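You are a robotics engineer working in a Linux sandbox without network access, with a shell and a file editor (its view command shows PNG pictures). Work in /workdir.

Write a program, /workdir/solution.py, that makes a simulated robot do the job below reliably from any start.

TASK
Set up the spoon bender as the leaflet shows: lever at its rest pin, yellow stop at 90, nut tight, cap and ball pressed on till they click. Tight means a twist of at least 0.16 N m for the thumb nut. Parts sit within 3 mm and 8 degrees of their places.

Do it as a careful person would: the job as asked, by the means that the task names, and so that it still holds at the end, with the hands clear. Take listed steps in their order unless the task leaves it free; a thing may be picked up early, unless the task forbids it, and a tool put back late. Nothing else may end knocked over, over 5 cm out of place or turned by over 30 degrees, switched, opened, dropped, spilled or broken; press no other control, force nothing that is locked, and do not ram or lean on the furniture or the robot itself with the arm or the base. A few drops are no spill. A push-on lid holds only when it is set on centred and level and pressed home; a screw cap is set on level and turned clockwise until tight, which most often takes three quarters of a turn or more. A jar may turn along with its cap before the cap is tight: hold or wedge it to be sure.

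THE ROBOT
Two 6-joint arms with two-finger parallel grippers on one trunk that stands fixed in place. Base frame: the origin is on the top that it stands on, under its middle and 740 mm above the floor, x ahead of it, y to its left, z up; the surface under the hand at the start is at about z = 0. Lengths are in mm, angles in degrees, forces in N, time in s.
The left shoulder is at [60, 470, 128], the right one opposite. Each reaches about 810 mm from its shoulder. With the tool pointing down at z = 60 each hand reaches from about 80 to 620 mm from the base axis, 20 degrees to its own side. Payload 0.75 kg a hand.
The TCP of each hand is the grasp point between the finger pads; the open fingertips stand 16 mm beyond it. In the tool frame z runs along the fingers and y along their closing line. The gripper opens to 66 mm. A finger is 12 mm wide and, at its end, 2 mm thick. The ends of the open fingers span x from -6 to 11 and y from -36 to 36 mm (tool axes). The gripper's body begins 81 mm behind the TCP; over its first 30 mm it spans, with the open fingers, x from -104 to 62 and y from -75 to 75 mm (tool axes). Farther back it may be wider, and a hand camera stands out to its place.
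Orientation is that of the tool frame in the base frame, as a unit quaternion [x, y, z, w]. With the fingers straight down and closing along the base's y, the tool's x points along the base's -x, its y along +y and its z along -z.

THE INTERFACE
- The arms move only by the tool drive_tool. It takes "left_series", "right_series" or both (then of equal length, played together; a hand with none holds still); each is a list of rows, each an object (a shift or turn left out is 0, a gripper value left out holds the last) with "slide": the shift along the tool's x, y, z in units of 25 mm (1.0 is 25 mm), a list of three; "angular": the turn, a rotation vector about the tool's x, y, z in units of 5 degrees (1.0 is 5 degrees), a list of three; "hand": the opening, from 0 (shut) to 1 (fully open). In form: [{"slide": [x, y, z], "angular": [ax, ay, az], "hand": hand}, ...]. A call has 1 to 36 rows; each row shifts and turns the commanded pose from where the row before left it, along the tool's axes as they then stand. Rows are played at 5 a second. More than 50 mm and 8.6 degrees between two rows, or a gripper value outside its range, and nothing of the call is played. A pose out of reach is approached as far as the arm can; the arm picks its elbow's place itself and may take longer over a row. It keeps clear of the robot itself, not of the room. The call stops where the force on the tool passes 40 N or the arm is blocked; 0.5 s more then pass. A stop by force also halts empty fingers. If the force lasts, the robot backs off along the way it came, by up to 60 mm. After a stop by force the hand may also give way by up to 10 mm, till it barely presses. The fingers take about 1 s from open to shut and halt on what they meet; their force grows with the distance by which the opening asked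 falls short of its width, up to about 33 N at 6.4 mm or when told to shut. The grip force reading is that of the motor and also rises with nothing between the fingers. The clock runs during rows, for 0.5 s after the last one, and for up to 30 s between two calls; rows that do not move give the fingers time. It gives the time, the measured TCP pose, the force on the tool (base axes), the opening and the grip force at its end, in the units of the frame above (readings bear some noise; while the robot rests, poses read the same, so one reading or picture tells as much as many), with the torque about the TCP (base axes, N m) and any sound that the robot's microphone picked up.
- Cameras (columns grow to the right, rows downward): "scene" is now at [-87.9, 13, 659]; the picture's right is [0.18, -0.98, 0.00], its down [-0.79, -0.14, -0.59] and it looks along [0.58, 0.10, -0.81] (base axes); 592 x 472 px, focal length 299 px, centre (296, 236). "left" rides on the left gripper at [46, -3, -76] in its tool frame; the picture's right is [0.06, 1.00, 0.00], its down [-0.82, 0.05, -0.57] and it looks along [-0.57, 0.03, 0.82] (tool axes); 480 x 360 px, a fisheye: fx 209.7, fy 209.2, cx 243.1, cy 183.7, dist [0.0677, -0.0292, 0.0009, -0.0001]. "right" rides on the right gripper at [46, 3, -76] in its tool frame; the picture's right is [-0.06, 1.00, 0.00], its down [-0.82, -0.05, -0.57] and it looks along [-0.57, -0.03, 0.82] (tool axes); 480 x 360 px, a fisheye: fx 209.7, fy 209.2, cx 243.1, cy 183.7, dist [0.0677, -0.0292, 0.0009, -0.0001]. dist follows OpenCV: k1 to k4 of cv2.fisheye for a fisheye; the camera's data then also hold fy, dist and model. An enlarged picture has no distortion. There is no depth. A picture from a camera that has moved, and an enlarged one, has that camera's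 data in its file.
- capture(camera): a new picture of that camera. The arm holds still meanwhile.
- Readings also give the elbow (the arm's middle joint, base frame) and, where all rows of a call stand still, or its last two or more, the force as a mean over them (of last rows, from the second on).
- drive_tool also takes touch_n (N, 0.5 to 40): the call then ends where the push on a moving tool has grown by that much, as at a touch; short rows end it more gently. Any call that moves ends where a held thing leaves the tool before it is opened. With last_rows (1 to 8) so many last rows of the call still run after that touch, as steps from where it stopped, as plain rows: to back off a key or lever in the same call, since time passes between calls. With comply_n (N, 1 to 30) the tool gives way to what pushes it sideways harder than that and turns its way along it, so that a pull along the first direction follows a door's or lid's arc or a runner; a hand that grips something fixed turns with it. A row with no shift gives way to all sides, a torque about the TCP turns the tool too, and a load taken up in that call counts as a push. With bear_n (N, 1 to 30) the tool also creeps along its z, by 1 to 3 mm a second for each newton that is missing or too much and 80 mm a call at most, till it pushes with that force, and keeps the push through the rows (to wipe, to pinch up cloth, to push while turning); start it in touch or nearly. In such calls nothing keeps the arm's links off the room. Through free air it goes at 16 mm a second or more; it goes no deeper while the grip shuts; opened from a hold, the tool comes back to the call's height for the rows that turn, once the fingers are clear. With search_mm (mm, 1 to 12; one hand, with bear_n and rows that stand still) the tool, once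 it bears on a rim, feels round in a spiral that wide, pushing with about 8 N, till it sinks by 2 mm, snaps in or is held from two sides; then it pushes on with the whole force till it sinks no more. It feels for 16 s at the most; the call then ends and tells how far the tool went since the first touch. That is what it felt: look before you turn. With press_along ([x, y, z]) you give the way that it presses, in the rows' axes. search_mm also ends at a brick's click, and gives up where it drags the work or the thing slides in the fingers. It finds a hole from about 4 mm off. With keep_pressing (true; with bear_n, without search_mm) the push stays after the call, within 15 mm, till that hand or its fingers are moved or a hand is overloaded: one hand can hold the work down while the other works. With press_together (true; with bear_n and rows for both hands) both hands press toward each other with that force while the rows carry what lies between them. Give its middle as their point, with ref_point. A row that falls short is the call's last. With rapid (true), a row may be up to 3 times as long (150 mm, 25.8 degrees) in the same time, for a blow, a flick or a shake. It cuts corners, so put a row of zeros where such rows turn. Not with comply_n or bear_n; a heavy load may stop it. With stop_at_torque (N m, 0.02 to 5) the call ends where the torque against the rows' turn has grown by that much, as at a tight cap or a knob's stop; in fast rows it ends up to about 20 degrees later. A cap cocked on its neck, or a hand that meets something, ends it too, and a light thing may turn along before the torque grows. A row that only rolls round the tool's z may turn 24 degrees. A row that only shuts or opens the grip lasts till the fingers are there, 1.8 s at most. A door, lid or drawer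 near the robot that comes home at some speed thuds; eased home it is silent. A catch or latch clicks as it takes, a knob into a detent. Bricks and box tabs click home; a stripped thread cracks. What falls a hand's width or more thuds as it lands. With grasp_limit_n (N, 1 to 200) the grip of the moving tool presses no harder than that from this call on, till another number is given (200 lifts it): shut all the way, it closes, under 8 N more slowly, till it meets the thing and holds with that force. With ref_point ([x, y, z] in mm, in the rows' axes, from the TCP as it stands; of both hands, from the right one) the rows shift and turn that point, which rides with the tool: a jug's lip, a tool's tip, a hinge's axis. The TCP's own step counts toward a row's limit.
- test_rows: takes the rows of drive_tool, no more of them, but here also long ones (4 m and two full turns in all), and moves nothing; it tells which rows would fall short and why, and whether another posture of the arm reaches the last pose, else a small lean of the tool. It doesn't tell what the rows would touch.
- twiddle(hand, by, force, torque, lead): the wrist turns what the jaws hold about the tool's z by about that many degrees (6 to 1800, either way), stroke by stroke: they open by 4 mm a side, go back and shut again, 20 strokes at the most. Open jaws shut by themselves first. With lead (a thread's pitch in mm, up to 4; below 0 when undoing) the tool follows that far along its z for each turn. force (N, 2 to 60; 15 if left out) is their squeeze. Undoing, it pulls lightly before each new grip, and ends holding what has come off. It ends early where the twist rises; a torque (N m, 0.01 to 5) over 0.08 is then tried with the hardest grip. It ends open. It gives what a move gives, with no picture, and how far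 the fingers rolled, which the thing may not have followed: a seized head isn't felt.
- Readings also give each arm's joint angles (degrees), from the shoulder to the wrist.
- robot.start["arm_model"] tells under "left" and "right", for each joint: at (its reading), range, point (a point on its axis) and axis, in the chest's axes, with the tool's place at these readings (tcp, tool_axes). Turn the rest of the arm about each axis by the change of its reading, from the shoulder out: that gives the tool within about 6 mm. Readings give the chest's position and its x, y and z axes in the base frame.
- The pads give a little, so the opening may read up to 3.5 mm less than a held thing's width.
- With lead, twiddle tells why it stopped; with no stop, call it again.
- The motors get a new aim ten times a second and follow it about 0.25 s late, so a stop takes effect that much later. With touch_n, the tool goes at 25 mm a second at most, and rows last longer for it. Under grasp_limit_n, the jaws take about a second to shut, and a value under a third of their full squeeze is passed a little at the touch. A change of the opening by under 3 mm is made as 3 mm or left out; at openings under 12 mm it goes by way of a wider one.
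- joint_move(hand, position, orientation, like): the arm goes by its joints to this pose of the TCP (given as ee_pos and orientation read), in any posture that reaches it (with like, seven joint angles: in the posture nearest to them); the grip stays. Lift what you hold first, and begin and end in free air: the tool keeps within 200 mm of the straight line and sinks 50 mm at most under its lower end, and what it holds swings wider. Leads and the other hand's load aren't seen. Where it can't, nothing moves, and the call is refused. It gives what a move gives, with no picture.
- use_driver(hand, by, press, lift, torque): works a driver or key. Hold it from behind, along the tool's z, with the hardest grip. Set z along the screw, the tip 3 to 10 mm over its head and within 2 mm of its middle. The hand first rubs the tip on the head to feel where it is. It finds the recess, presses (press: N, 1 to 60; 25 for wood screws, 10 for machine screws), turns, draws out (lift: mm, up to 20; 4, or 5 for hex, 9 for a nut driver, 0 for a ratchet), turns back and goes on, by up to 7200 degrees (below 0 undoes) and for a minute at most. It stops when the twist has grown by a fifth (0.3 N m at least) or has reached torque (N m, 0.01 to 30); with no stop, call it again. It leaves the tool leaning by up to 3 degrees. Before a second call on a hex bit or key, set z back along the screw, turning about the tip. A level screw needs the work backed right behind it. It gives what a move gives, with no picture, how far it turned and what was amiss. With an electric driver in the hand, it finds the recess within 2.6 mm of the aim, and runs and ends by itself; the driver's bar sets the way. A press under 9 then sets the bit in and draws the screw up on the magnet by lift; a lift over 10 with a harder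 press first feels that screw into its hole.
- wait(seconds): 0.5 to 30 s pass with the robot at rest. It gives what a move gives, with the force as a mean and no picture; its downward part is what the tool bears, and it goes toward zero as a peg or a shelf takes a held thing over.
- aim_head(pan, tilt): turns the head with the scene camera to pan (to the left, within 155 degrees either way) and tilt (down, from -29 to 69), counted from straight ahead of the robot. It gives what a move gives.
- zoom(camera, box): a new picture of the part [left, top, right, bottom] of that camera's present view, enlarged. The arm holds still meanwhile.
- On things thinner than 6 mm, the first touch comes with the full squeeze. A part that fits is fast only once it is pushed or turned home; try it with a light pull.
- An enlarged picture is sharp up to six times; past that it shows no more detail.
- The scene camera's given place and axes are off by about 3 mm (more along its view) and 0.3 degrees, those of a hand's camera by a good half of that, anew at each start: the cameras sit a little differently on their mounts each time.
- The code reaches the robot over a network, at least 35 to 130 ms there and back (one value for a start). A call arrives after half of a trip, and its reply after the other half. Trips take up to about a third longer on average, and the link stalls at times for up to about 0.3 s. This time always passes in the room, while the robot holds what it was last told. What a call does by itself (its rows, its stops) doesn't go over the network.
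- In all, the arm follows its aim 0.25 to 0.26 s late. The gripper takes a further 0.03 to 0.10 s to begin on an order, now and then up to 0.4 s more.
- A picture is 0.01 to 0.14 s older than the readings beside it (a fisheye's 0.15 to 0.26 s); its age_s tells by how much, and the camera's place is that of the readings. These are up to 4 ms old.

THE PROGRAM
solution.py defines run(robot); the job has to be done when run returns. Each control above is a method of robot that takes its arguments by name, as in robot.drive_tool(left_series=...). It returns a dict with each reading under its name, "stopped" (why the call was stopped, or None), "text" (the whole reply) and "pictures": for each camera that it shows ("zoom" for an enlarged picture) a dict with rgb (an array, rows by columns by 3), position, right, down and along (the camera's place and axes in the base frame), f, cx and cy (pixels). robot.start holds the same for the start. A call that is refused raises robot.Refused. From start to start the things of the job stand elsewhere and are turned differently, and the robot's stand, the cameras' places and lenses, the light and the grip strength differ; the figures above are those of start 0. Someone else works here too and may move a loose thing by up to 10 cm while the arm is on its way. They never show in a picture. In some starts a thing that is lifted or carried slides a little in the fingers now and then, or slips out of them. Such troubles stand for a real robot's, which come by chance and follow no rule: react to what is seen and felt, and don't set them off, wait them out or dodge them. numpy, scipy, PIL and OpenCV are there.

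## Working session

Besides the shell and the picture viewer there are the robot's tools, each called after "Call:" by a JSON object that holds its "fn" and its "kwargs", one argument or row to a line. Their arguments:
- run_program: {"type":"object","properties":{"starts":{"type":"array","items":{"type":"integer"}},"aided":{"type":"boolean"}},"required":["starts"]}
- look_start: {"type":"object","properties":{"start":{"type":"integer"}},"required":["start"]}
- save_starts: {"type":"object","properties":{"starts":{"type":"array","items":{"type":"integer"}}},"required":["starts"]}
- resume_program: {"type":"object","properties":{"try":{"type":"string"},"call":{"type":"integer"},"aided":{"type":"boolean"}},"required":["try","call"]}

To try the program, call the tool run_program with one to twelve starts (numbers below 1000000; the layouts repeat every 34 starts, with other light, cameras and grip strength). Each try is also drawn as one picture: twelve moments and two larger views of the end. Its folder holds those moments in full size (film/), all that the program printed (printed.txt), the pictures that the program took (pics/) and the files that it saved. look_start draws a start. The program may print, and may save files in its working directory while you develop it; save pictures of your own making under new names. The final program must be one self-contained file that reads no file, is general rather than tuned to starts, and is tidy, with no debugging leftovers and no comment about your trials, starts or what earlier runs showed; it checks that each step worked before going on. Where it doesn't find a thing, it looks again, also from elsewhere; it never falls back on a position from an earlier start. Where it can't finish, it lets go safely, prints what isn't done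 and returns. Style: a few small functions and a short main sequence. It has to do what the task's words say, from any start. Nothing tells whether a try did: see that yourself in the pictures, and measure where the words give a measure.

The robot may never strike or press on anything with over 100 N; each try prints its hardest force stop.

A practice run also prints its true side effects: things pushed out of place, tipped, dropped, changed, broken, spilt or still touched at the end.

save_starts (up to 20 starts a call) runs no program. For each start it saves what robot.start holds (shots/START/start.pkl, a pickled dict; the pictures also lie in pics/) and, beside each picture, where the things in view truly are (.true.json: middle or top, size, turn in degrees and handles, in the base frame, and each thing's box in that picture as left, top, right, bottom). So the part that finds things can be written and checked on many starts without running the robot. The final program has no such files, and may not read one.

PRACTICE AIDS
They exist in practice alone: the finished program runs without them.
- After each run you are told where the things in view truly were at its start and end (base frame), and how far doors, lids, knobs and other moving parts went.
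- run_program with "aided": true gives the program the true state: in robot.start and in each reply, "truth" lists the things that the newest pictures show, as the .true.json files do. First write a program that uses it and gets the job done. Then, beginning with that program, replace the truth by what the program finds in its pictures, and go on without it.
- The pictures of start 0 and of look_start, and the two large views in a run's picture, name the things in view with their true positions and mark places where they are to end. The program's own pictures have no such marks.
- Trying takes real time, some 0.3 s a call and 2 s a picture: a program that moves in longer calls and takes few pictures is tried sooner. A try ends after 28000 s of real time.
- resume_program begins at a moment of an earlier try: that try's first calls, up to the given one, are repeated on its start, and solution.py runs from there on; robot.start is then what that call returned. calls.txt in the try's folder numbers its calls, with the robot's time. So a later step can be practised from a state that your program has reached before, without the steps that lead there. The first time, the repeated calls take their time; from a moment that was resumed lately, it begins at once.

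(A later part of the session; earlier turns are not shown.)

```bash
cd /workdir; d=$(ls -d runs/* | tail -1); echo $d; cat $d/printed.txt; ls $d/pics 
```

```text
runs/005_start1
start 0.0 [337.7, 375.9, 298.5] [0.001, 1.0, 0.004, -0.009] [18.8, -10.4, 0.0, 88.0, -0.1, 103.5, 18.6] [0.1, 0.2, 0.9] None ['scene', 'right', 'left']
zero 1.3 [337.3, 376.1, 298.6] [0.001, 1.0, 0.004, -0.01] [18.8, -10.4, 0.0, 88.0, -0.1, 103.7, 18.6] [-2.1, 0.6, -1.7] None []
zero 2.1 [337.3, 376.1, 298.7] [0.001, 1.0, 0.004, -0.01] [18.8, -10.4, 0.0, 88.0, -0.1, 103.7, 18.6] [-3.2, 0.7, -2.5] None []
zero 2.9 [337.3, 376.1, 298.7] [0.001, 1.0, 0.004, -0.01] [18.8, -10.4, 0.0, 88.0, -0.1, 103.7, 18.6] [-1.8, 0.2, -1.6] None []
move 4.5 [300.8, 202.0, 151.6] [0.003, 1.0, 0.005, -0.004] [48.1, 2.4, 0.0, 101.9, 0.0, 76.5, 47.7] [0.8, 0.2, 3.1] None []
wait 6.0 [300.9, 201.8, 150.5] [0.002, 1.0, 0.005, -0.004] [48.1, 2.5, 0.0, 101.9, 0.0, 76.3, 47.8] [1.4, 0.0, 1.9] None []
zero 6.8 [300.8, 201.9, 150.4] [0.002, 1.0, 0.005, -0.004] [48.1, 2.6, 0.0, 101.9, -0.1, 76.3, 47.8] [0.9, -0.1, 2.5] None []
zero 7.6 [300.8, 201.9, 150.2] [0.002, 1.0, 0.005, -0.004] [48.1, 2.6, 0.0, 101.9, -0.1, 76.3, 47.8] [0.3, -0.4, 2.6] None []
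ax0 1 8.4 [300.5, 201.5, 150.0] [0.001, 1.0, 0.006, -0.004] [48.2, 2.6, 0.0, 102.0, -0.1, 76.3, 48.1] [1.6, -1.3, 3.1] None []
ax0 1 9.2 [299.4, 202.2, 148.4] [0.001, 1.0, 0.007, -0.005] [48.2, 2.6, 0.0, 102.3, -0.1, 76.2, 48.1] [2.4, -1.4, 2.2] None []
ax0 1 10.0 [298.0, 200.8, 148.3] [0.001, 1.0, 0.007, -0.005] [48.6, 2.6, 0.0, 102.3, -0.1, 76.2, 48.4] [3.0, -2.1, 0.4] None []
ax0 1 10.8 [297.0, 201.7, 146.7] [0.001, 1.0, 0.009, -0.007] [48.6, 2.6, 0.0, 102.7, -0.1, 76.1, 48.4] [3.8, -2.5, 1.1] None []
ax0 1 11.5 [295.9, 202.5, 145.3] [0.001, 1.0, 0.01, -0.008] [48.7, 2.5, 0.0, 102.9, -0.1, 76.0, 48.5] [4.3, -4.1, 1.3] None []
ax0 1 12.3 [294.7, 201.4, 145.5] [0.002, 1.0, 0.01, -0.008] [48.9, 2.5, 0.0, 103.0, -0.1, 76.0, 48.7] [4.3, -2.7, 0.1] None []
ax0 -1 13.1 [294.6, 201.5, 145.5] [0.002, 1.0, 0.01, -0.008] [48.9, 2.5, 0.0, 103.0, -0.1, 76.0, 48.7] [3.4, -2.4, 0.8] None []
ax0 -1 13.9 [294.6, 201.5, 145.5] [0.002, 1.0, 0.01, -0.008] [48.9, 2.5, 0.0, 103.0, -0.1, 76.0, 48.7] [3.3, -2.7, 0.8] None []
ax0 -1 14.7 [294.5, 201.5, 145.5] [0.002, 1.0, 0.01, -0.008] [48.9, 2.5, 0.0, 103.0, -0.1, 76.0, 48.7] [1.4, -0.7, -0.1] None []
ax0 -1 15.5 [294.6, 201.6, 145.5] [0.001, 1.0, 0.01, -0.008] [48.9, 2.5, 0.0, 103.0, -0.1, 76.0, 48.7] [-1.4, 1.3, -1.5] None []
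ax0 -1 16.3 [295.4, 202.4, 145.4] [0.001, 1.0, 0.01, -0.008] [48.7, 2.5, 0.0, 102.9, -0.1, 76.1, 48.6] [-3.8, 3.2, -2.5] None []
ax0 -1 17.1 [295.6, 202.4, 145.5] [0.001, 1.0, 0.01, -0.008] [48.7, 2.5, 0.0, 102.9, -0.1, 76.1, 48.6] [-2.1, 2.5, -1.7] None []
ax1 1 17.9 [295.8, 202.4, 145.6] [0.001, 1.0, 0.01, -0.008] [48.7, 2.5, 0.0, 102.9, -0.1, 76.1, 48.5] [-1.6, 0.9, -1.0] None []
ax1 1 18.6 [296.4, 202.6, 146.0] [0.001, 1.0, 0.01, -0.008] [48.6, 2.5, 0.0, 102.9, -0.1, 76.1, 48.4] [-0.4, -0.6, 1.0] None []
ax1 1 19.4 [296.9, 203.1, 146.0] [0.001, 1.0, 0.01, -0.008] [48.5, 2.5, 0.0, 102.9, -0.1, 76.1, 48.4] [0.0, -1.4, 0.6] None []
ax1 1 20.2 [297.5, 203.8, 145.9] [0.0, 1.0, 0.01, -0.008] [48.3, 2.5, 0.0, 102.9, -0.1, 76.1, 48.2] [1.7, -1.6, -0.5] None []
ax1 1 21.0 [298.3, 204.5, 145.6] [0.0, 1.0, 0.01, -0.008] [48.1, 2.5, 0.0, 102.9, -0.1, 76.0, 48.1] [2.5, -4.4, 0.8] None []
ax1 1 21.8 [297.9, 205.7, 144.3] [0.0, 1.0, 0.011, -0.009] [48.0, 2.5, 0.0, 103.2, -0.1, 76.0, 48.0] [2.7, -5.5, 1.3] None []
ax1 -1 22.6 [297.9, 205.8, 144.2] [0.0, 1.0, 0.011, -0.009] [48.0, 2.5, 0.0, 103.2, -0.1, 76.0, 48.0] [3.7, -4.4, 0.8] None []
ax1 -1 23.4 [297.9, 205.8, 144.2] [0.0, 1.0, 0.011, -0.009] [48.0, 2.5, 0.0, 103.2, -0.1, 76.0, 48.0] [2.8, -3.7, -0.2] None []
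ax1 -1 24.1 [297.9, 205.9, 144.2] [0.0, 1.0, 0.011, -0.009] [48.0, 2.5, 0.0, 103.2, -0.1, 76.0, 48.0] [-0.1, -1.2, -1.5] None []
ax1 -1 24.9 [297.8, 205.9, 144.3] [0.0, 1.0, 0.011, -0.009] [48.0, 2.5, 0.0, 103.2, -0.1, 76.0, 48.0] [0.0, -0.1, -2.2] None []
ax1 -1 25.7 [297.8, 206.0, 144.4] [0.0, 1.0, 0.011, -0.009] [48.0, 2.5, 0.0, 103.2, -0.1, 76.0, 48.0] [-0.9, 1.9, -1.5] None []
ax1 -1 26.5 [297.8, 205.9, 144.5] [0.0, 1.0, 0.011, -0.009] [48.0, 2.5, 0.0, 103.2, -0.1, 76.0, 48.0] [-2.1, 3.0, -1.6] None []
ax2 1 27.3 [297.9, 205.8, 144.6] [0.0, 1.0, 0.011, -0.009] [48.0, 2.5, 0.0, 103.2, -0.1, 76.0, 48.0] [-2.1, 3.0, -1.5] None []
ax2 1 28.1 [297.8, 205.4, 144.7] [0.001, 1.0, 0.011, -0.009] [48.1, 2.5, 0.0, 103.1, -0.1, 76.0, 48.0] [-2.0, 2.0, -0.6] None []
ax2 1 28.9 [298.1, 204.7, 144.8] [0.001, 1.0, 0.01, -0.008] [48.1, 2.5, 0.0, 103.1, -0.1, 75.8, 48.0] [-0.3, 1.4, -0.5] None []
ax2 1 29.7 [299.2, 204.0, 144.9] [0.001, 1.0, 0.008, -0.005] [48.1, 2.5, 0.0, 103.1, -0.1, 75.5, 48.0] [-0.5, 2.0, 0.8] None []
ax2 1 30.4 [299.4, 203.2, 144.2] [0.001, 1.0, 0.007, -0.004] [48.1, 2.6, 0.0, 103.1, -0.1, 75.3, 48.0] [-0.3, 1.2, 1.9] None []
ax2 1 31.2 [299.6, 203.0, 144.1] [0.001, 1.0, 0.006, -0.004] [48.2, 2.6, 0.0, 103.1, -0.1, 75.2, 48.0] [1.0, 0.9, 2.2] None []
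ax2 -1 32.0 [299.6, 203.0, 144.0] [0.001, 1.0, 0.006, -0.004] [48.2, 2.6, 0.0, 103.1, -0.1, 75.2, 48.0] [-0.1, 0.7, 0.8] None []
ax2 -1 32.8 [299.2, 203.3, 143.9] [0.001, 1.0, 0.007, -0.005] [48.2, 2.6, 0.0, 103.2, -0.1, 75.3, 48.0] [-1.1, -0.1, 0.1] None []
ax2 -1 33.6 [298.9, 203.8, 144.0] [0.001, 1.0, 0.008, -0.006] [48.2, 2.6, 0.0, 103.2, -0.1, 75.5, 48.0] [-0.4, 1.3, -0.1] None []
ax2 -1 34.4 [298.5, 204.3, 144.0] [0.001, 1.0, 0.01, -0.007] [48.2, 2.6, 0.0, 103.1, -0.1, 75.6, 48.0] [-1.0, 2.7, -0.4] None []
ax2 -1 35.2 [297.8, 204.7, 144.0] [0.001, 1.0, 0.01, -0.008] [48.2, 2.6, 0.0, 103.1, -0.1, 75.8, 48.1] [0.0, 1.4, -1.7] None []
ax2 -1 36.0 [297.4, 205.1, 144.1] [0.001, 1.0, 0.011, -0.009] [48.2, 2.6, 0.0, 103.1, -0.1, 76.0, 48.1] [-2.0, 2.4, -1.8] None []
jm 36.8 [298.0, 204.4, 144.1] [0.001, 1.0, 0.011, -0.008] [48.2, 2.6, 0.0, 103.1, -0.1, 75.8, 48.1] [-1.4, 3.4, 0.2] None []
taken
1.61 times; it has an f, cx and cy of its own
{'position': array([252.4, 200.3, 220.6]), 'right': array([-0.0569,  0.9981,  0.0212]), 'down': array([0.8256, 0.0351, 0.5631]), 'along': array([ 0.5614,  0.0495, -0.8261]), 'f': 336.6, 'cx': 247.6, 'cy': 313.3, 'age_s': 0.218, 'rgb': (480, 480, 3)}
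5.89 times; it has an f, cx and cy of its own
{'position': array([252.4, 200.3, 220.6]), 'right': array([-0.0569,  0.9981,  0.0212]), 'down': array([0.8256, 0.0351, 0.5631]), 'along': array([ 0.5614,  0.0495, -0.8261]), 'f': 1235.9, 'cx': 259.0, 'cy': 201.6, 'age_s': 0.208, 'rgb': (480, 480, 3)}
0.53 times; it has an f, cx and cy of its own
{'position': array([252.4, 200.3, 220.6]), 'right': array([-0.0569,  0.9981,  0.0212]), 'down': array([0.8256, 0.0351, 0.5631]), 'along': array([ 0.5614,  0.0495, -0.8261]), 'f': 111.9, 'cx': 239.8, 'cy': 239.8, 'age_s': 0.231, 'rgb': (480, 480, 3)}
{'stopped': None, 'text': 'left hand would fall short: row 1 (row 1: the arm is stretched; short by 257.0 mm and 0.0 degrees; no clear posture reaches the last pose from here)', 'left hand would fall short': 'row 1 (row 1: the arm is stretched; short by 257.0 mm and 0.0 degrees; no clear posture reaches the last pose from here)', 'pictures': {}}
000_left.json
000_left.png
000_right.json
000_right.png
000_scene.json
000_scene.png
051_left.json
051_left.png
052_zoom.json
052_zoom.png
053_zoom.json
053_zoom.png
054_zoom.json
054_zoom.png
```

View /workdir/runs/005_start1/pics/051_left.png

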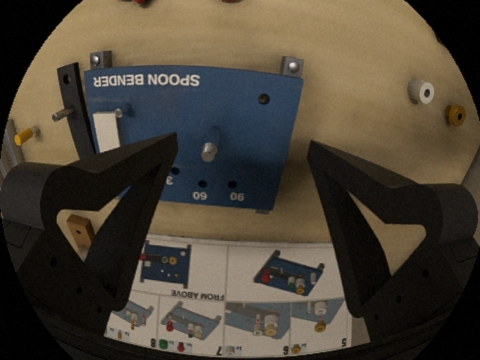

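View /workdir/runs/005_start1/pics/052_zoom.png

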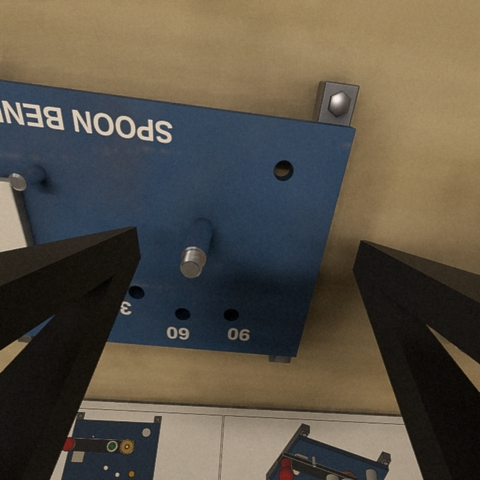

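View /workdir/runs/005_start1/pics/053_zoom.png

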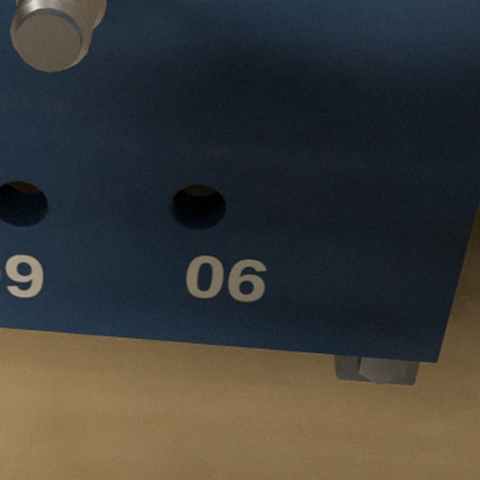

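```bash
cd /workdir; mkdir -p dev; cat > dev/base.py <<'EOF'
import numpy as np, pickle, time, cv2
from scipy.spatial.transform import Rotation as Rot
DOWN=np.diag([-1.,1,-1])
def rz(d): return Rot.from_euler('z',d,degrees=True).as_matrix()
def ry(d): return Rot.from_euler('y',d,degrees=True).as_matrix()
def rx(d): return Rot.from_euler('x',d,degrees=True).as_matrix()
class Arm:
    def __init__(s,robot,side):
        s.robot,s.side=robot,side; s.last=robot.start
        s.cp,s.cR=s.pose()
    def pose(s):
        return np.array(s.last[s.side+'_ee_pos']),Rot.from_quat(s.last[s.side+'_orientation']).as_matrix()
    def rows(s,p,R,step=30,hand=None):
        rv=Rot.from_matrix(s.cR.T@R).as_rotvec()
        n=max(1,int(np.ceil(max(np.linalg.norm(p-s.cp)/step,np.degrees(np.linalg.norm(rv))/8))))
        out=[]; d=(p-s.cp)/n; Rc=s.cR
        for i in range(n):
            row={'slide':list(Rc.T@d/25),'angular':list(np.degrees(rv)/n/5)}
            if hand is not None: row['hand']=hand
            out.append(row); Rc=Rc@Rot.from_rotvec(rv/n).as_matrix()
        s.cp,s.cR=np.array(p,float),R
        return out
    def go(s,p,R,step=30,hand=None,settle=2,**kw):
        rows=s.rows(np.array(p,float),R,step,hand)+[{'slide':[0,0,0]}]*settle
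        for i in range(0,len(rows),36):
            s.last=s.robot.drive_tool(**{s.side+'_series':rows[i:i+36]},**kw)
            if s.last['stopped']: print('STOPPED',s.last['stopped'])
        return s.last
EOF
cat > dev/p2.py <<'EOF'
def run(robot):
    L=Arm(robot,'left'); log=[]
    sp=robot.start['pictures']['scene']
    hsv=cv2.cvtColor(sp['rgb'],cv2.COLOR_RGB2HSV)
    m=((hsv[...,0]>95)&(hsv[...,0]<120)&(hsv[...,1]>110)).astype(np.uint8)
    n,lab,st,cen=cv2.connectedComponentsWithStats(m); k=1+np.argmax(st[1:,4]); u,v=cen[k]
    d=sp['along']+sp['right']*(u-sp['cx'])/sp['f']+sp['down']*(v-sp['cy'])/sp['f']
    c=sp['position']+d*(30-sp['position'][2])/d[2]; print('plate',c)
    R=Arm(robot,'right'); R.go([300,-400,260],DOWN); L.go([250,450,300],DOWN)
    z=robot.zoom(camera='scene',box=[u-55,v-44,u+55,v+44]); log.append(dict(tag='scene',pic=z['pictures']['zoom'],truth=z.get('truth')))
    poses=[]
    for yaw in (0,-45,-90,-135,45,90):
        poses.append((c+[0,0,130]+rz(yaw)@[10,0,0],rz(yaw)@DOWN))
    for yaw,tilt in ((-45,30),(-45,50),(-45,-25),(0,30),(-90,30),(45,30),(-135,30)):
        Rr=rz(yaw)@ry(-tilt)@DOWN
        poses.append((c+[0,0,20]-Rr[:,2]*110,Rr))
    for dx,dy,dz in ((-80,0,130),(0,80,130),(0,-80,130),(40,0,130),(0,0,200),(0,0,90)):
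        poses.append((c+[dx,dy,dz],rz(-45)@DOWN))
    for p,Rr in poses:
        r=L.go(p,Rr)
        print(np.round(p),r['left_ee_pos'],r['left_joint angles'],r['left_ft_force'])
        z=robot.zoom(camera='left',box=[110,5,370,265]); 
        log.append(dict(tag='left',pic=z['pictures']['zoom'],read={k:v for k,v in r.items() if k not in('pictures','text')},cmd=(p,Rr)))
    pickle.dump(dict(log=log,model=robot.start['arm_model']),open('log.pkl','wb'))
EOF
cat dev/base.py dev/p2.py > solution.py
```

```text
(no output)
```

Call:
{"fn": "run_program", "kwargs": {
  "starts": [1,4,10],
  "aided": true
}}

```text
start 1: the program ran to its end; ended at 61 s after 41 calls; force stops 0; side effects: none; picture: runs/006_start1/film.png
truly, at the start (base frame, mm): spacer ring middle [182.0, 179.0, 4.0], turned 57.0 degrees; bending lever middle [344.0, 2.0, 22.0], turned 5.0 degrees; forming die middle [389.0, 391.0, 12.0], turned -175.0 degrees; roller middle [239.0, 410.0, 12.0], turned 82.0 degrees; tall stop middle [577.0, -72.0, 33.0], turned -97.0 degrees; angle stop middle [338.0, -98.0, 21.0], turned 88.0 degrees; thumb nut middle [245.0, 494.0, 12.0], turned 178.0 degrees; push cap middle [145.0, -58.0, 8.0], turned 172.0 degrees; ball handle middle [179.0, 81.0, 15.0], turned 116.0 degrees; leaflet middle [624.0, -490.0, 133.0], turned -90.0 degrees; long tube middle [380.0, -290.0, 10.0], turned 0.0 degrees; clamp bar middle [370.0, -690.0, 6.0], turned -90.0 degrees; long tube middle [400.0, -230.0, 10.0], turned 0.0 degrees; locating stop middle [442.0, -757.0, 29.0], turned -90.0 degrees; locating stop middle [498.0, -757.0, 29.0], turned -90.0 degrees; short tube middle [360.0, -170.0, 10.0], turned 0.0 degrees
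truly, at the end (base frame, mm): spacer ring middle [182.0, 179.0, 4.0], turned 57.0 degrees; bending lever middle [344.0, 2.0, 22.0], turned 5.0 degrees; forming die middle [389.0, 391.0, 12.0], turned -175.0 degrees; roller middle [239.0, 410.0, 12.0], turned 82.0 degrees; tall stop middle [577.0, -72.0, 33.0], turned -97.0 degrees; angle stop middle [338.0, -98.0, 21.0], turned 88.0 degrees; thumb nut middle [245.0, 494.0, 12.0], turned 178.0 degrees; push cap middle [145.0, -58.0, 8.0], turned 172.0 degrees; ball handle middle [179.0, 81.0, 15.0], turned 116.0 degrees; leaflet middle [609.0, 208.0, 133.0], turned -88.0 degrees; long tube middle [380.0, -290.0, 10.0], turned 0.0 degrees; long tube middle [400.0, -230.0, 10.0], turned 0.0 degrees; short stop rack middle [552.0, -69.0, 10.0], turned -97.0 degrees; short tube middle [360.0, -170.0, 10.0], turned 0.0 degrees; leaflet middle [624.0, -490.0, 133.0], turned -90.0 degrees; short tube middle [480.0, -170.0, 10.0], turned 0.0 degrees
plate [344.88307612 167.01334954  30.        ]
[355. 167. 160.] [353.5, 171.7, 157.2] [45.6, 12.9, 0.0, 86.8, -0.3, 81.0, 45.4] [-3.3, 5.3, -1.5]
[352. 160. 160.] [352.4, 163.4, 157.8] [46.6, 13.8, 0.0, 85.4, -0.5, 81.4, 2.2] [-3.3, 3.6, -0.8]
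[345. 157. 160.] [347.5, 157.8, 157.7] [47.5, 13.8, 0.0, 85.4, -0.4, 81.1, -42.0] [3.4, -3.9, 1.9]
[338. 160. 160.] [340.5, 159.8, 153.6] [48.2, 13.2, 0.0, 87.0, -0.7, 80.8, -86.1] [4.9, -4.8, 1.2]
[352. 174. 160.] [351.7, 171.9, 154.1] [45.9, 12.8, 0.0, 87.5, -0.6, 80.4, 90.5] [1.9, -2.1, -0.8]
[345. 177. 160.] [347.2, 176.7, 154.5] [45.9, 11.6, 0.0, 89.2, -0.6, 80.0, 135.9] [5.9, -3.7, 1.3]
[306. 206. 145.] [307.2, 204.6, 143.5] [48.2, -13.5, 0.0, 126.3, -3.4, 37.8, 5.3] [2.9, -5.0, -0.1]
[285. 227. 121.] [288.5, 228.3, 120.4] [48.6, -22.7, 0.0, 149.0, -38.4, 5.3, 40.3] [2.7, -2.4, 0.6]
[378. 134. 150.] [377.6, 133.9, 147.9] [46.6, 43.2, 0.0, 42.5, 0.0, 119.7, 1.8] [-8.0, 8.6, -2.1]
[290. 167. 145.] [292.9, 166.6, 142.4] [66.7, -0.6, 0.0, 112.9, -32.9, 60.1, 81.3] [1.5, -4.8, 0.6]
[345. 222. 145.] [341.8, 222.0, 143.5] [28.0, -3.3, 0.0, 115.5, 31.1, 57.3, -76.9] [-4.4, 1.5, -0.1]
[306. 128. 145.] [307.7, 131.8, 143.2] [66.9, 19.6, 0.0, 85.0, -28.3, 88.3, 115.7] [-1.8, 6.7, -1.3]
[384. 206. 145.] [380.8, 205.6, 144.4] [26.4, 17.7, 0.0, 87.3, 28.0, 86.1, -113.0] [-6.9, 1.7, -0.6]
[265. 167. 160.] [264.8, 169.5, 157.7] [56.1, 2.4, 0.0, 100.6, -0.8, 77.3, 11.2] [-2.0, 3.7, -2.3]
[345. 247. 160.] [345.2, 246.8, 157.2] [38.3, 2.5, 0.0, 100.6, -0.5, 77.6, -6.5] [-0.4, -0.5, -2.4]
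[345.  87. 160.] [342.7, 89.6, 157.6] [53.6, 24.1, 0.0, 69.7, -0.5, 86.9, 8.4] [-4.1, 6.8, -2.0]
[385. 167. 160.] [386.0, 165.0, 154.0] [43.3, 18.7, 0.0, 78.9, -0.6, 83.5, -1.5] [5.8, -5.9, 0.6]
[345. 167. 230.] [347.6, 165.2, 219.4] [47.0, 13.0, 0.0, 74.7, -0.5, 94.1, 1.7] [-0.5, 0.6, -2.5]
[345. 167. 120.] [346.5, 165.2, 123.7] [47.0, 13.7, 0.0, 92.1, -0.5, 74.0, 1.8] [-0.6, -0.1, 1.9]

start 4: the program ran to its end; ended at 60 s after 41 calls; force stops 0; side effects: none; picture: runs/006_start4/film.png
truly, at the start (base frame, mm): spacer ring middle [275.0, 429.0, 4.0], turned 99.0 degrees; bending lever middle [283.0, 52.0, 22.0], turned -11.0 degrees; forming die middle [207.0, 194.0, 12.0], turned 159.0 degrees; roller middle [353.0, 389.0, 12.0], turned 21.0 degrees; tall stop middle [539.0, -31.0, 29.0], turned -87.0 degrees; angle stop middle [521.0, 55.0, 21.0], turned -59.0 degrees; thumb nut middle [474.0, 351.0, 12.0], turned -135.0 degrees; push cap middle [181.0, -19.0, 8.0], turned 44.0 degrees; ball handle middle [370.0, -60.0, 15.0], turned -116.0 degrees; leaflet middle [624.0, -440.0, 133.0], turned -90.0 degrees; clamp bar middle [370.0, -640.0, 6.0], turned -90.0 degrees; leaflet middle [616.0, 330.0, 133.0], turned -92.0 degrees; locating stop middle [442.0, -707.0, 29.0], turned -90.0 degrees; long tube middle [380.0, -240.0, 10.0], turned 0.0 degrees; square stop rack middle [470.0, -735.0, 12.0], turned -90.0 degrees; locating stop middle [442.0, -763.0, 29.0], turned -90.0 degrees
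truly, at the end (base frame, mm): spacer ring middle [275.0, 429.0, 4.0], turned 99.0 degrees; bending lever middle [283.0, 52.0, 22.0], turned -11.0 degrees; forming die middle [207.0, 194.0, 12.0], turned 159.0 degrees; roller middle [353.0, 389.0, 12.0], turned 21.0 degrees; tall stop middle [539.0, -31.0, 29.0], turned -87.0 degrees; angle stop middle [521.0, 55.0, 21.0], turned -59.0 degrees; thumb nut middle [474.0, 351.0, 12.0], turned -135.0 degrees; push cap middle [181.0, -19.0, 8.0], turned 44.0 degrees; ball handle middle [370.0, -60.0, 15.0], turned -116.0 degrees; short stop rack middle [460.0, -40.0, 10.0], turned -90.0 degrees; leaflet middle [616.0, 330.0, 133.0], turned -92.0 degrees; long tube middle [380.0, -240.0, 10.0], turned 0.0 degrees; long tube middle [400.0, -180.0, 10.0], turned 0.0 degrees; short tube middle [360.0, -120.0, 10.0], turned 0.0 degrees; clamp bar middle [370.0, -640.0, 6.0], turned -90.0 degrees; leaflet middle [624.0, -440.0, 133.0], turned -90.0 degrees
plate [339.57271386 209.27866455  30.        ]
[350. 209. 160.] [349.7, 212.9, 158.7] [41.8, 6.9, 0.0, 94.6, -0.4, 79.0, 42.0] [-3.9, 3.7, -1.9]
[347. 202. 160.] [348.1, 205.9, 158.9] [42.8, 7.5, 0.0, 93.8, -0.5, 79.1, -1.2] [-3.9, 3.6, -1.3]
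[340. 199. 160.] [343.2, 200.2, 159.0] [43.8, 7.5, 0.0, 93.9, -0.5, 79.0, -45.6] [1.5, -1.6, 1.2]
[333. 202. 160.] [336.5, 202.8, 156.2] [44.4, 6.5, 0.0, 95.7, -0.7, 78.3, -89.9] [4.6, -4.1, 1.0]
[347. 216. 160.] [346.7, 215.3, 156.5] [41.9, 6.4, 0.0, 95.8, -0.5, 78.5, 86.4] [0.3, -0.2, -0.9]
[340. 219. 160.] [343.2, 218.7, 156.9] [41.9, 5.5, 0.0, 97.0, -0.5, 78.2, 131.8] [4.0, -2.9, 1.1]
[301. 248. 145.] [301.4, 247.1, 144.5] [42.0, -20.5, 0.0, 132.4, 1.8, 38.2, -4.4] [2.5, -3.7, 0.1]
[280. 269. 121.] [281.2, 266.7, 121.5] [40.1, -30.7, 0.0, 154.4, 30.8, 7.4, -34.3] [3.6, -3.2, 0.6]
[372. 176. 150.] [375.0, 179.0, 149.3] [43.3, 33.1, 0.0, 60.0, -1.2, 112.0, -1.5] [-6.2, 6.8, -2.3]
[285. 209. 145.] [288.6, 210.4, 143.3] [64.0, -8.0, 0.0, 121.0, -32.5, 58.5, 79.3] [2.9, -3.0, 1.2]
[340. 264. 145.] [336.6, 264.7, 144.3] [21.1, -7.5, 0.0, 120.1, 32.0, 60.2, -83.3] [-4.3, 0.8, -1.2]
[301. 170. 145.] [303.2, 174.4, 144.4] [65.1, 12.2, 0.0, 95.8, -28.8, 84.7, 115.7] [-1.5, 5.1, -1.6]
[378. 248. 145.] [376.7, 248.0, 145.3] [21.6, 13.8, 0.0, 92.8, 26.8, 86.9, -117.9] [-5.8, 2.0, -1.1]
[260. 209. 160.] [260.6, 212.6, 157.8] [52.5, -4.2, 0.0, 108.4, -0.8, 76.3, 7.8] [-2.1, 2.7, -2.7]
[340. 289. 160.] [337.0, 289.3, 159.7] [33.5, -3.6, 0.0, 107.5, -0.7, 76.4, -11.4] [-4.2, 1.6, -1.9]
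[340. 129. 160.] [339.4, 131.8, 158.6] [50.8, 16.7, 0.0, 81.0, -0.8, 82.9, 5.8] [-5.0, 5.4, -1.9]
[380. 209. 160.] [380.9, 206.7, 156.5] [39.7, 12.4, 0.0, 87.6, -0.8, 80.9, -5.1] [5.0, -4.1, 1.6]
[340. 209. 230.] [341.1, 209.7, 222.3] [43.2, 5.5, 0.0, 84.3, -0.7, 91.6, -1.8] [-0.3, 0.5, -2.2]
[340. 209. 120.] [341.9, 209.0, 125.0] [43.2, 7.4, 0.0, 100.8, -0.7, 71.5, -1.7] [1.5, -0.2, 2.0]

start 10: the program ran to its end; ended at 61 s after 41 calls; force stops 0; side effects: none; picture: runs/006_start10/film.png
truly, at the start (base frame, mm): spacer ring middle [169.0, 178.0, 4.0], turned -3.0 degrees; bending lever middle [362.0, -25.0, 22.0], turned 8.0 degrees; forming die middle [279.0, 489.0, 12.0], turned 52.0 degrees; roller middle [398.0, 344.0, 12.0], turned 20.0 degrees; tall stop middle [532.0, -75.0, 29.0], turned 111.0 degrees; angle stop middle [486.0, -48.0, 21.0], turned 109.0 degrees; thumb nut middle [320.0, 426.0, 12.0], turned 67.0 degrees; push cap middle [110.0, 27.0, 8.0], turned -8.0 degrees; ball handle middle [223.0, -124.0, 15.0], turned 160.0 degrees; leaflet middle [624.0, -490.0, 133.0], turned -90.0 degrees; long tube middle [380.0, -290.0, 10.0], turned 0.0 degrees; clamp bar middle [370.0, -690.0, 6.0], turned -90.0 degrees; long tube middle [400.0, -230.0, 10.0], turned 0.0 degrees; locating stop middle [442.0, -757.0, 29.0], turned -90.0 degrees; locating stop middle [498.0, -757.0, 29.0], turned -90.0 degrees; short tube middle [360.0, -170.0, 10.0], turned 0.0 degrees
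truly, at the end (base frame, mm): spacer ring middle [169.0, 178.0, 4.0], turned -3.0 degrees; bending lever middle [362.0, -25.0, 22.0], turned 8.0 degrees; forming die middle [279.0, 489.0, 12.0], turned 52.0 degrees; roller middle [398.0, 344.0, 12.0], turned 20.0 degrees; tall stop middle [532.0, -75.0, 29.0], turned 111.0 degrees; angle stop middle [486.0, -48.0, 21.0], turned 109.0 degrees; thumb nut middle [320.0, 426.0, 12.0], turned 67.0 degrees; push cap middle [110.0, 27.0, 8.0], turned -8.0 degrees; ball handle middle [223.0, -124.0, 15.0], turned 160.0 degrees; leaflet middle [613.0, 195.0, 133.0], turned -89.0 degrees; long tube middle [380.0, -290.0, 10.0], turned 0.0 degrees; short stop rack middle [460.0, -90.0, 10.0], turned -90.0 degrees; long tube middle [400.0, -230.0, 10.0], turned 0.0 degrees; short tube middle [360.0, -170.0, 10.0], turned 0.0 degrees; leaflet middle [624.0, -490.0, 133.0], turned -90.0 degrees; short tube middle [480.0, -170.0, 10.0], turned 0.0 degrees
plate [344.17442464 168.80819516  30.        ]
[354. 169. 160.] [352.8, 172.9, 156.8] [45.4, 12.8, 0.0, 86.9, 0.0, 81.2, 45.2] [-3.6, 4.8, -1.2]
[351. 162. 160.] [351.2, 165.3, 157.6] [46.5, 13.5, 0.0, 85.8, -0.3, 81.4, 2.0] [-3.6, 4.3, -2.4]
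[344. 159. 160.] [347.6, 160.9, 157.7] [47.2, 13.5, 0.0, 85.8, -0.3, 81.2, -42.2] [0.3, 0.5, 0.4]
[337. 162. 160.] [340.9, 163.2, 154.2] [47.7, 12.6, 0.0, 87.8, -0.3, 80.3, -86.7] [4.9, -5.0, 1.5]
[351. 176. 160.] [351.0, 174.1, 153.6] [45.6, 12.4, 0.0, 88.1, -0.3, 80.3, 89.8] [3.3, -3.8, 0.1]
[344. 179. 160.] [346.8, 179.2, 153.7] [45.6, 11.2, 0.0, 89.8, -0.4, 79.7, 135.5] [4.6, -4.6, 0.8]
[305. 208. 145.] [305.3, 206.7, 142.7] [47.9, -14.0, 0.0, 126.8, -2.5, 37.8, 4.2] [2.5, -3.7, 0.0]
[285. 228. 121.] [287.8, 231.1, 119.3] [48.1, -23.1, 0.0, 149.6, -34.8, 5.0, 36.3] [2.5, -2.3, -0.4]
[377. 136. 150.] [375.3, 135.6, 147.4] [46.6, 42.4, 0.0, 44.1, 0.2, 119.0, 1.5] [-7.9, 7.7, -2.4]
[289. 169. 145.] [291.2, 170.4, 142.1] [66.5, -1.4, 0.0, 113.7, -32.3, 59.9, 80.8] [2.5, -3.5, -0.5]
[344. 224. 145.] [340.6, 224.8, 142.6] [27.6, -3.6, 0.0, 116.0, 31.3, 57.5, -77.2] [-4.5, 1.2, -1.2]
[305. 130. 145.] [306.7, 133.3, 142.4] [66.7, 19.5, 0.0, 85.3, -28.0, 88.3, 115.7] [-2.0, 6.6, -0.7]
[383. 208. 145.] [380.2, 207.3, 143.9] [26.3, 17.7, 0.0, 87.6, 28.0, 86.3, -113.2] [-5.7, 3.0, -1.3]
[264. 169. 160.] [263.8, 173.7, 157.6] [55.8, 1.9, 0.0, 101.3, -0.5, 77.4, 11.1] [-2.6, 4.9, -1.9]
[344. 249. 160.] [342.8, 247.5, 157.5] [38.4, 2.1, 0.0, 101.1, -0.5, 77.6, -6.5] [0.3, -0.7, -0.2]
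[344.  89. 160.] [345.1, 92.0, 157.2] [53.2, 24.2, 0.0, 69.7, -0.4, 87.0, 8.0] [-4.2, 6.6, -2.0]
[384. 169. 160.] [383.5, 168.3, 152.1] [43.2, 18.1, 0.0, 80.1, -0.4, 83.1, -1.6] [5.4, -5.4, 1.6]
[344. 169. 230.] [344.7, 168.3, 218.6] [46.9, 12.2, 0.0, 76.0, -0.4, 93.7, 1.8] [0.6, 0.4, -1.8]
[344. 169. 120.] [345.2, 168.1, 121.2] [46.8, 13.4, 0.0, 93.1, -0.4, 73.5, 1.9] [0.6, -1.6, 2.2]
```

```bash
cd /workdir; ls runs; d=$(ls -d runs/*start1 | tail -1); echo $d; cat $d/printed.txt; ls $d $d/pics | head -30
```

```text
002_start1
003_start1
004_start1
005_start1
006_start1
006_start10
006_start4
runs/006_start1
plate [344.88307612 167.01334954  30.        ]
[355. 167. 160.] [353.5, 171.7, 157.2] [45.6, 12.9, 0.0, 86.8, -0.3, 81.0, 45.4] [-3.3, 5.3, -1.5]
[352. 160. 160.] [352.4, 163.4, 157.8] [46.6, 13.8, 0.0, 85.4, -0.5, 81.4, 2.2] [-3.3, 3.6, -0.8]
[345. 157. 160.] [347.5, 157.8, 157.7] [47.5, 13.8, 0.0, 85.4, -0.4, 81.1, -42.0] [3.4, -3.9, 1.9]
[338. 160. 160.] [340.5, 159.8, 153.6] [48.2, 13.2, 0.0, 87.0, -0.7, 80.8, -86.1] [4.9, -4.8, 1.2]
[352. 174. 160.] [351.7, 171.9, 154.1] [45.9, 12.8, 0.0, 87.5, -0.6, 80.4, 90.5] [1.9, -2.1, -0.8]
[345. 177. 160.] [347.2, 176.7, 154.5] [45.9, 11.6, 0.0, 89.2, -0.6, 80.0, 135.9] [5.9, -3.7, 1.3]
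[306. 206. 145.] [307.2, 204.6, 143.5] [48.2, -13.5, 0.0, 126.3, -3.4, 37.8, 5.3] [2.9, -5.0, -0.1]
[285. 227. 121.] [288.5, 228.3, 120.4] [48.6, -22.7, 0.0, 149.0, -38.4, 5.3, 40.3] [2.7, -2.4, 0.6]
[378. 134. 150.] [377.6, 133.9, 147.9] [46.6, 43.2, 0.0, 42.5, 0.0, 119.7, 1.8] [-8.0, 8.6, -2.1]
[290. 167. 145.] [292.9, 166.6, 142.4] [66.7, -0.6, 0.0, 112.9, -32.9, 60.1, 81.3] [1.5, -4.8, 0.6]
[345. 222. 145.] [341.8, 222.0, 143.5] [28.0, -3.3, 0.0, 115.5, 31.1, 57.3, -76.9] [-4.4, 1.5, -0.1]
[306. 128. 145.] [307.7, 131.8, 143.2] [66.9, 19.6, 0.0, 85.0, -28.3, 88.3, 115.7] [-1.8, 6.7, -1.3]
[384. 206. 145.] [380.8, 205.6, 144.4] [26.4, 17.7, 0.0, 87.3, 28.0, 86.1, -113.0] [-6.9, 1.7, -0.6]
[265. 167. 160.] [264.8, 169.5, 157.7] [56.1, 2.4, 0.0, 100.6, -0.8, 77.3, 11.2] [-2.0, 3.7, -2.3]
[345. 247. 160.] [345.2, 246.8, 157.2] [38.3, 2.5, 0.0, 100.6, -0.5, 77.6, -6.5] [-0.4, -0.5, -2.4]
[345.  87. 160.] [342.7, 89.6, 157.6] [53.6, 24.1, 0.0, 69.7, -0.5, 86.9, 8.4] [-4.1, 6.8, -2.0]
[385. 167. 160.] [386.0, 165.0, 154.0] [43.3, 18.7, 0.0, 78.9, -0.6, 83.5, -1.5] [5.8, -5.9, 0.6]
[345. 167. 230.] [347.6, 165.2, 219.4] [47.0, 13.0, 0.0, 74.7, -0.5, 94.1, 1.7] [-0.5, 0.6, -2.5]
[345. 167. 120.] [346.5, 165.2, 123.7] [47.0, 13.7, 0.0, 92.1, -0.5, 74.0, 1.8] [-0.6, -0.1, 1.9]
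runs/006_start1:
calls.txt
film
film.png
log.pkl
pics
printed.txt
solution.py

runs/006_start1/pics:
000_left.json
000_left.png
000_right.json
000_right.png
000_scene.json
000_scene.png
003_zoom.json
003_zoom.png
006_zoom.json
006_zoom.png
008_zoom.json
008_zoom.png
010_zoom.json
010_zoom.png
013_zoom.json
013_zoom.png
016_zoom.json
016_zoom.png
018_zoom.json
018_zoom.png
```

```bash
cd /workdir; cat > dev/mont.py <<'EOF'
import sys,glob,numpy as np,cv2
from PIL import Image
def montage(ims,out,cols=4,size=480,labels=None):
    T=[]
    for i,im in enumerate(ims):
        h,w=im.shape[:2]; s=size/max(h,w)
        t=np.zeros((size,size,3),np.uint8); r=cv2.resize(im,(int(w*s),int(h*s)),interpolation=cv2.INTER_AREA if s<1 else cv2.INTER_CUBIC); t[:r.shape[0],:r.shape[1]]=r
        cv2.putText(t,str(labels[i] if labels else i),(4,16),0,0.5,(255,255,0),1,cv2.LINE_AA); T.append(t)
    while len(T)%cols: T.append(T[0]*0)
    Image.fromarray(np.vstack([np.hstack(T[i:i+cols]) for i in range(0,len(T),cols)])).save(out)
if __name__=='__main__':
    out,cols,size=sys.argv[1],int(sys.argv[2]),int(sys.argv[3]); fs=sys.argv[4:]
    montage([np.array(Image.open(f).convert('RGB')) for f in fs],out,cols,size,[f.split('/')[-1][:-4] for f in fs])
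EOF
python3 dev/mont.py view/m.png 5 380 runs/006_start1/pics/*zoom.png
```

```text
(no output)
```

View /workdir/view/m.png

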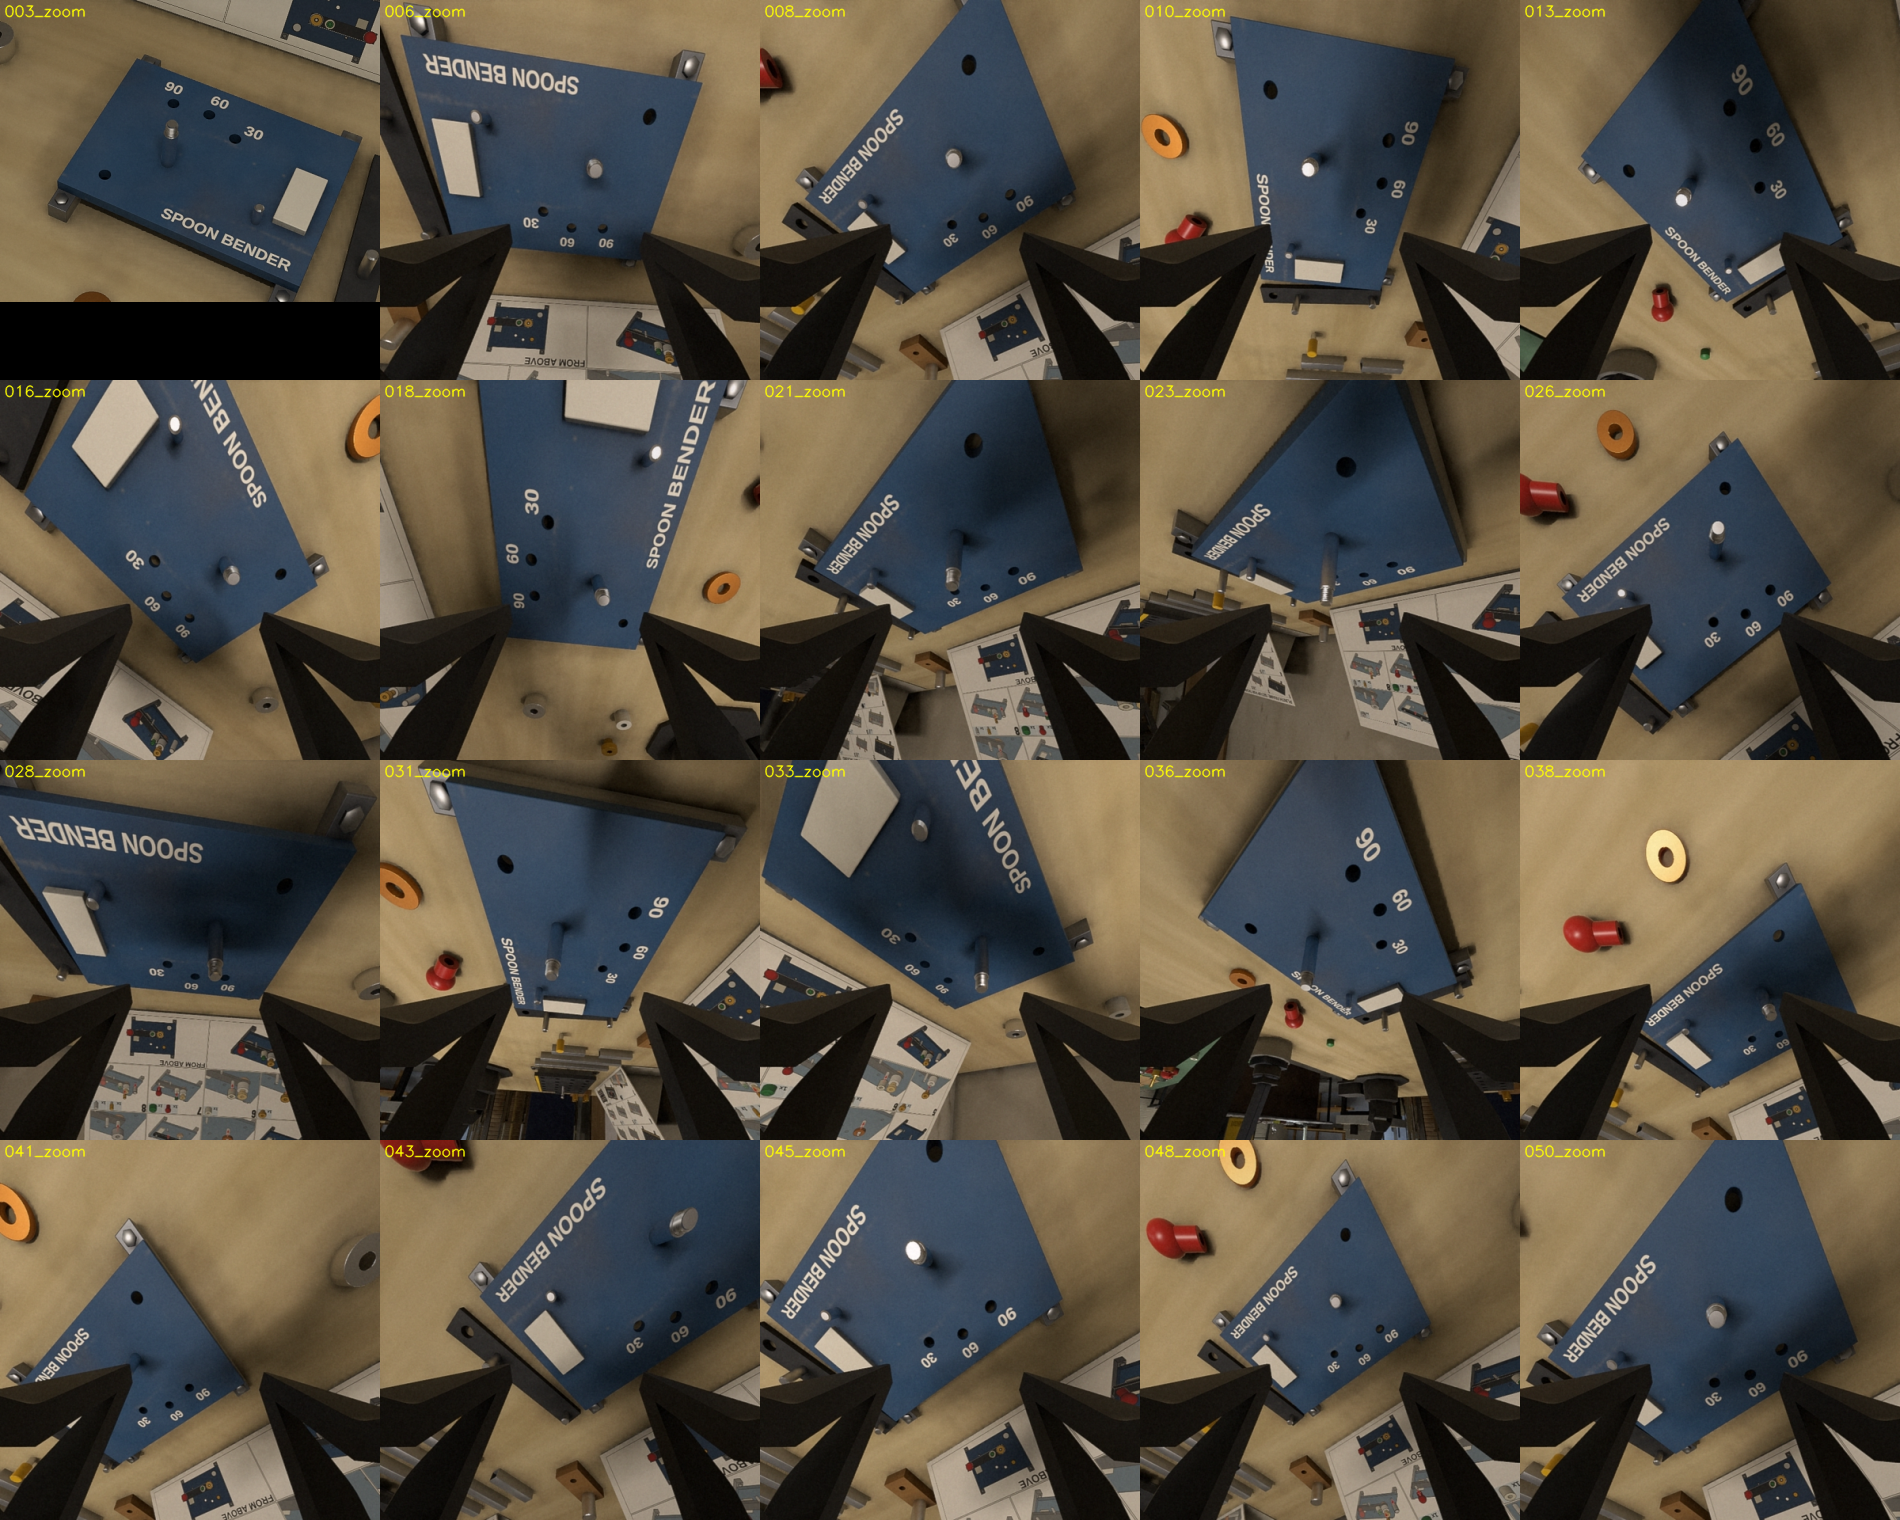

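```bash
cd /workdir; cat > dev/geo.py <<'EOF'
import numpy as np,cv2,json,pickle
from PIL import Image
from scipy.spatial.transform import Rotation as Rot
def load(f):
    d=json.load(open(f[:-4]+'.json')); d={k:(np.array(v) if isinstance(v,list) else v) for k,v in d.items()}
    d['rgb']=np.array(Image.open(f).convert('RGB')); return d
def camR(p):
    R=np.stack([p['right'],p['down'],p['along']],1); u,s,vt=np.linalg.svd(R); return u@vt
def proj(p,X):
    c=(np.asarray(X,float)-p['position'])@camR(p)
    return np.stack([c[...,0]/c[...,2]*p['f']+p['cx'],c[...,1]/c[...,2]*p['f']+p['cy']],-1)
def back(p,uv,z):
    uv=np.asarray(uv,float); d=np.stack([(uv[...,0]-p['cx'])/p['f'],(uv[...,1]-p['cy'])/p['f'],np.ones(uv.shape[:-1])],-1)@camR(p).T
    return p['position']+d*((z-p['position'][2])/d[...,2])[...,None]
EOF
python3 - <<'EOF'
import sys; sys.path.insert(0,'dev')
from geo import *
p=load('runs/003_start1/pics/006_zoom.png')
for z in (24,28,32):
    c=back(p,[[166,27],[487,145],[396,352],[51,206]],z)
    print(z,np.round(c[:,:2],1).tolist(),np.round(np.linalg.norm(c-np.roll(c,-1,0),axis=1),1))
# foot corner on table and plate lower edge
z=28
c=back(p,[[166,27],[487,145],[396,352],[51,206]],z); o=c.mean(0); ex=(c[1]+c[2]-c[0]-c[3]); ex/=np.linalg.norm(ex); ey=np.cross([0,0,1],ex)
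print(o,ex)
for n,uv in dict(h90=[217.5,91],h60=[268.5,107],h30=[305.5,142],tall=[119,193.5],postfoot=[210.5,175],restfoot=[338,259],padfoot=[360,267],padfoot2=[406,281]).items():
    q=back(p,uv,z)-o; print(n,np.round([q@ex,q@ey],1))
S=4
g=np.mgrid[-100:100:1/S,-130:130:1/S]
X=o+g[1][...,None]*ex-g[0][...,None]*ey
uv=proj(p,X).astype(np.float32)
Image.fromarray(cv2.remap(p['rgb'],uv[...,0],uv[...,1],cv2.INTER_CUBIC)).save('view/m.png')
EOF
```

```text
24 [[424.6, 254.9], [427.8, 39.4], [269.3, 41.7], [266.9, 254.6]] [215.5 158.5 212.9 157.7]
28 [[421.3, 253.5], [424.5, 39.4], [267.0, 41.6], [264.7, 253.2]] [214.1 157.5 211.6 156.7]
32 [[418.1, 252.1], [421.2, 39.4], [264.7, 41.6], [262.4, 251.8]] [212.8 156.5 210.2 155.7]
[344.3618687  146.92992737  28.        ] [ 0.01275588 -0.99991864  0.        ]
h90 [-54.4  44.3]
h60 [-21.   46.8]
h30 [ 9.3 31.8]
tall [-75.5 -52.6]
postfoot [-32.6 -16.4]
restfoot [ 55.8 -37.4]
padfoot [ 68.7 -36.9]
padfoot2 [ 95. -34.]
```

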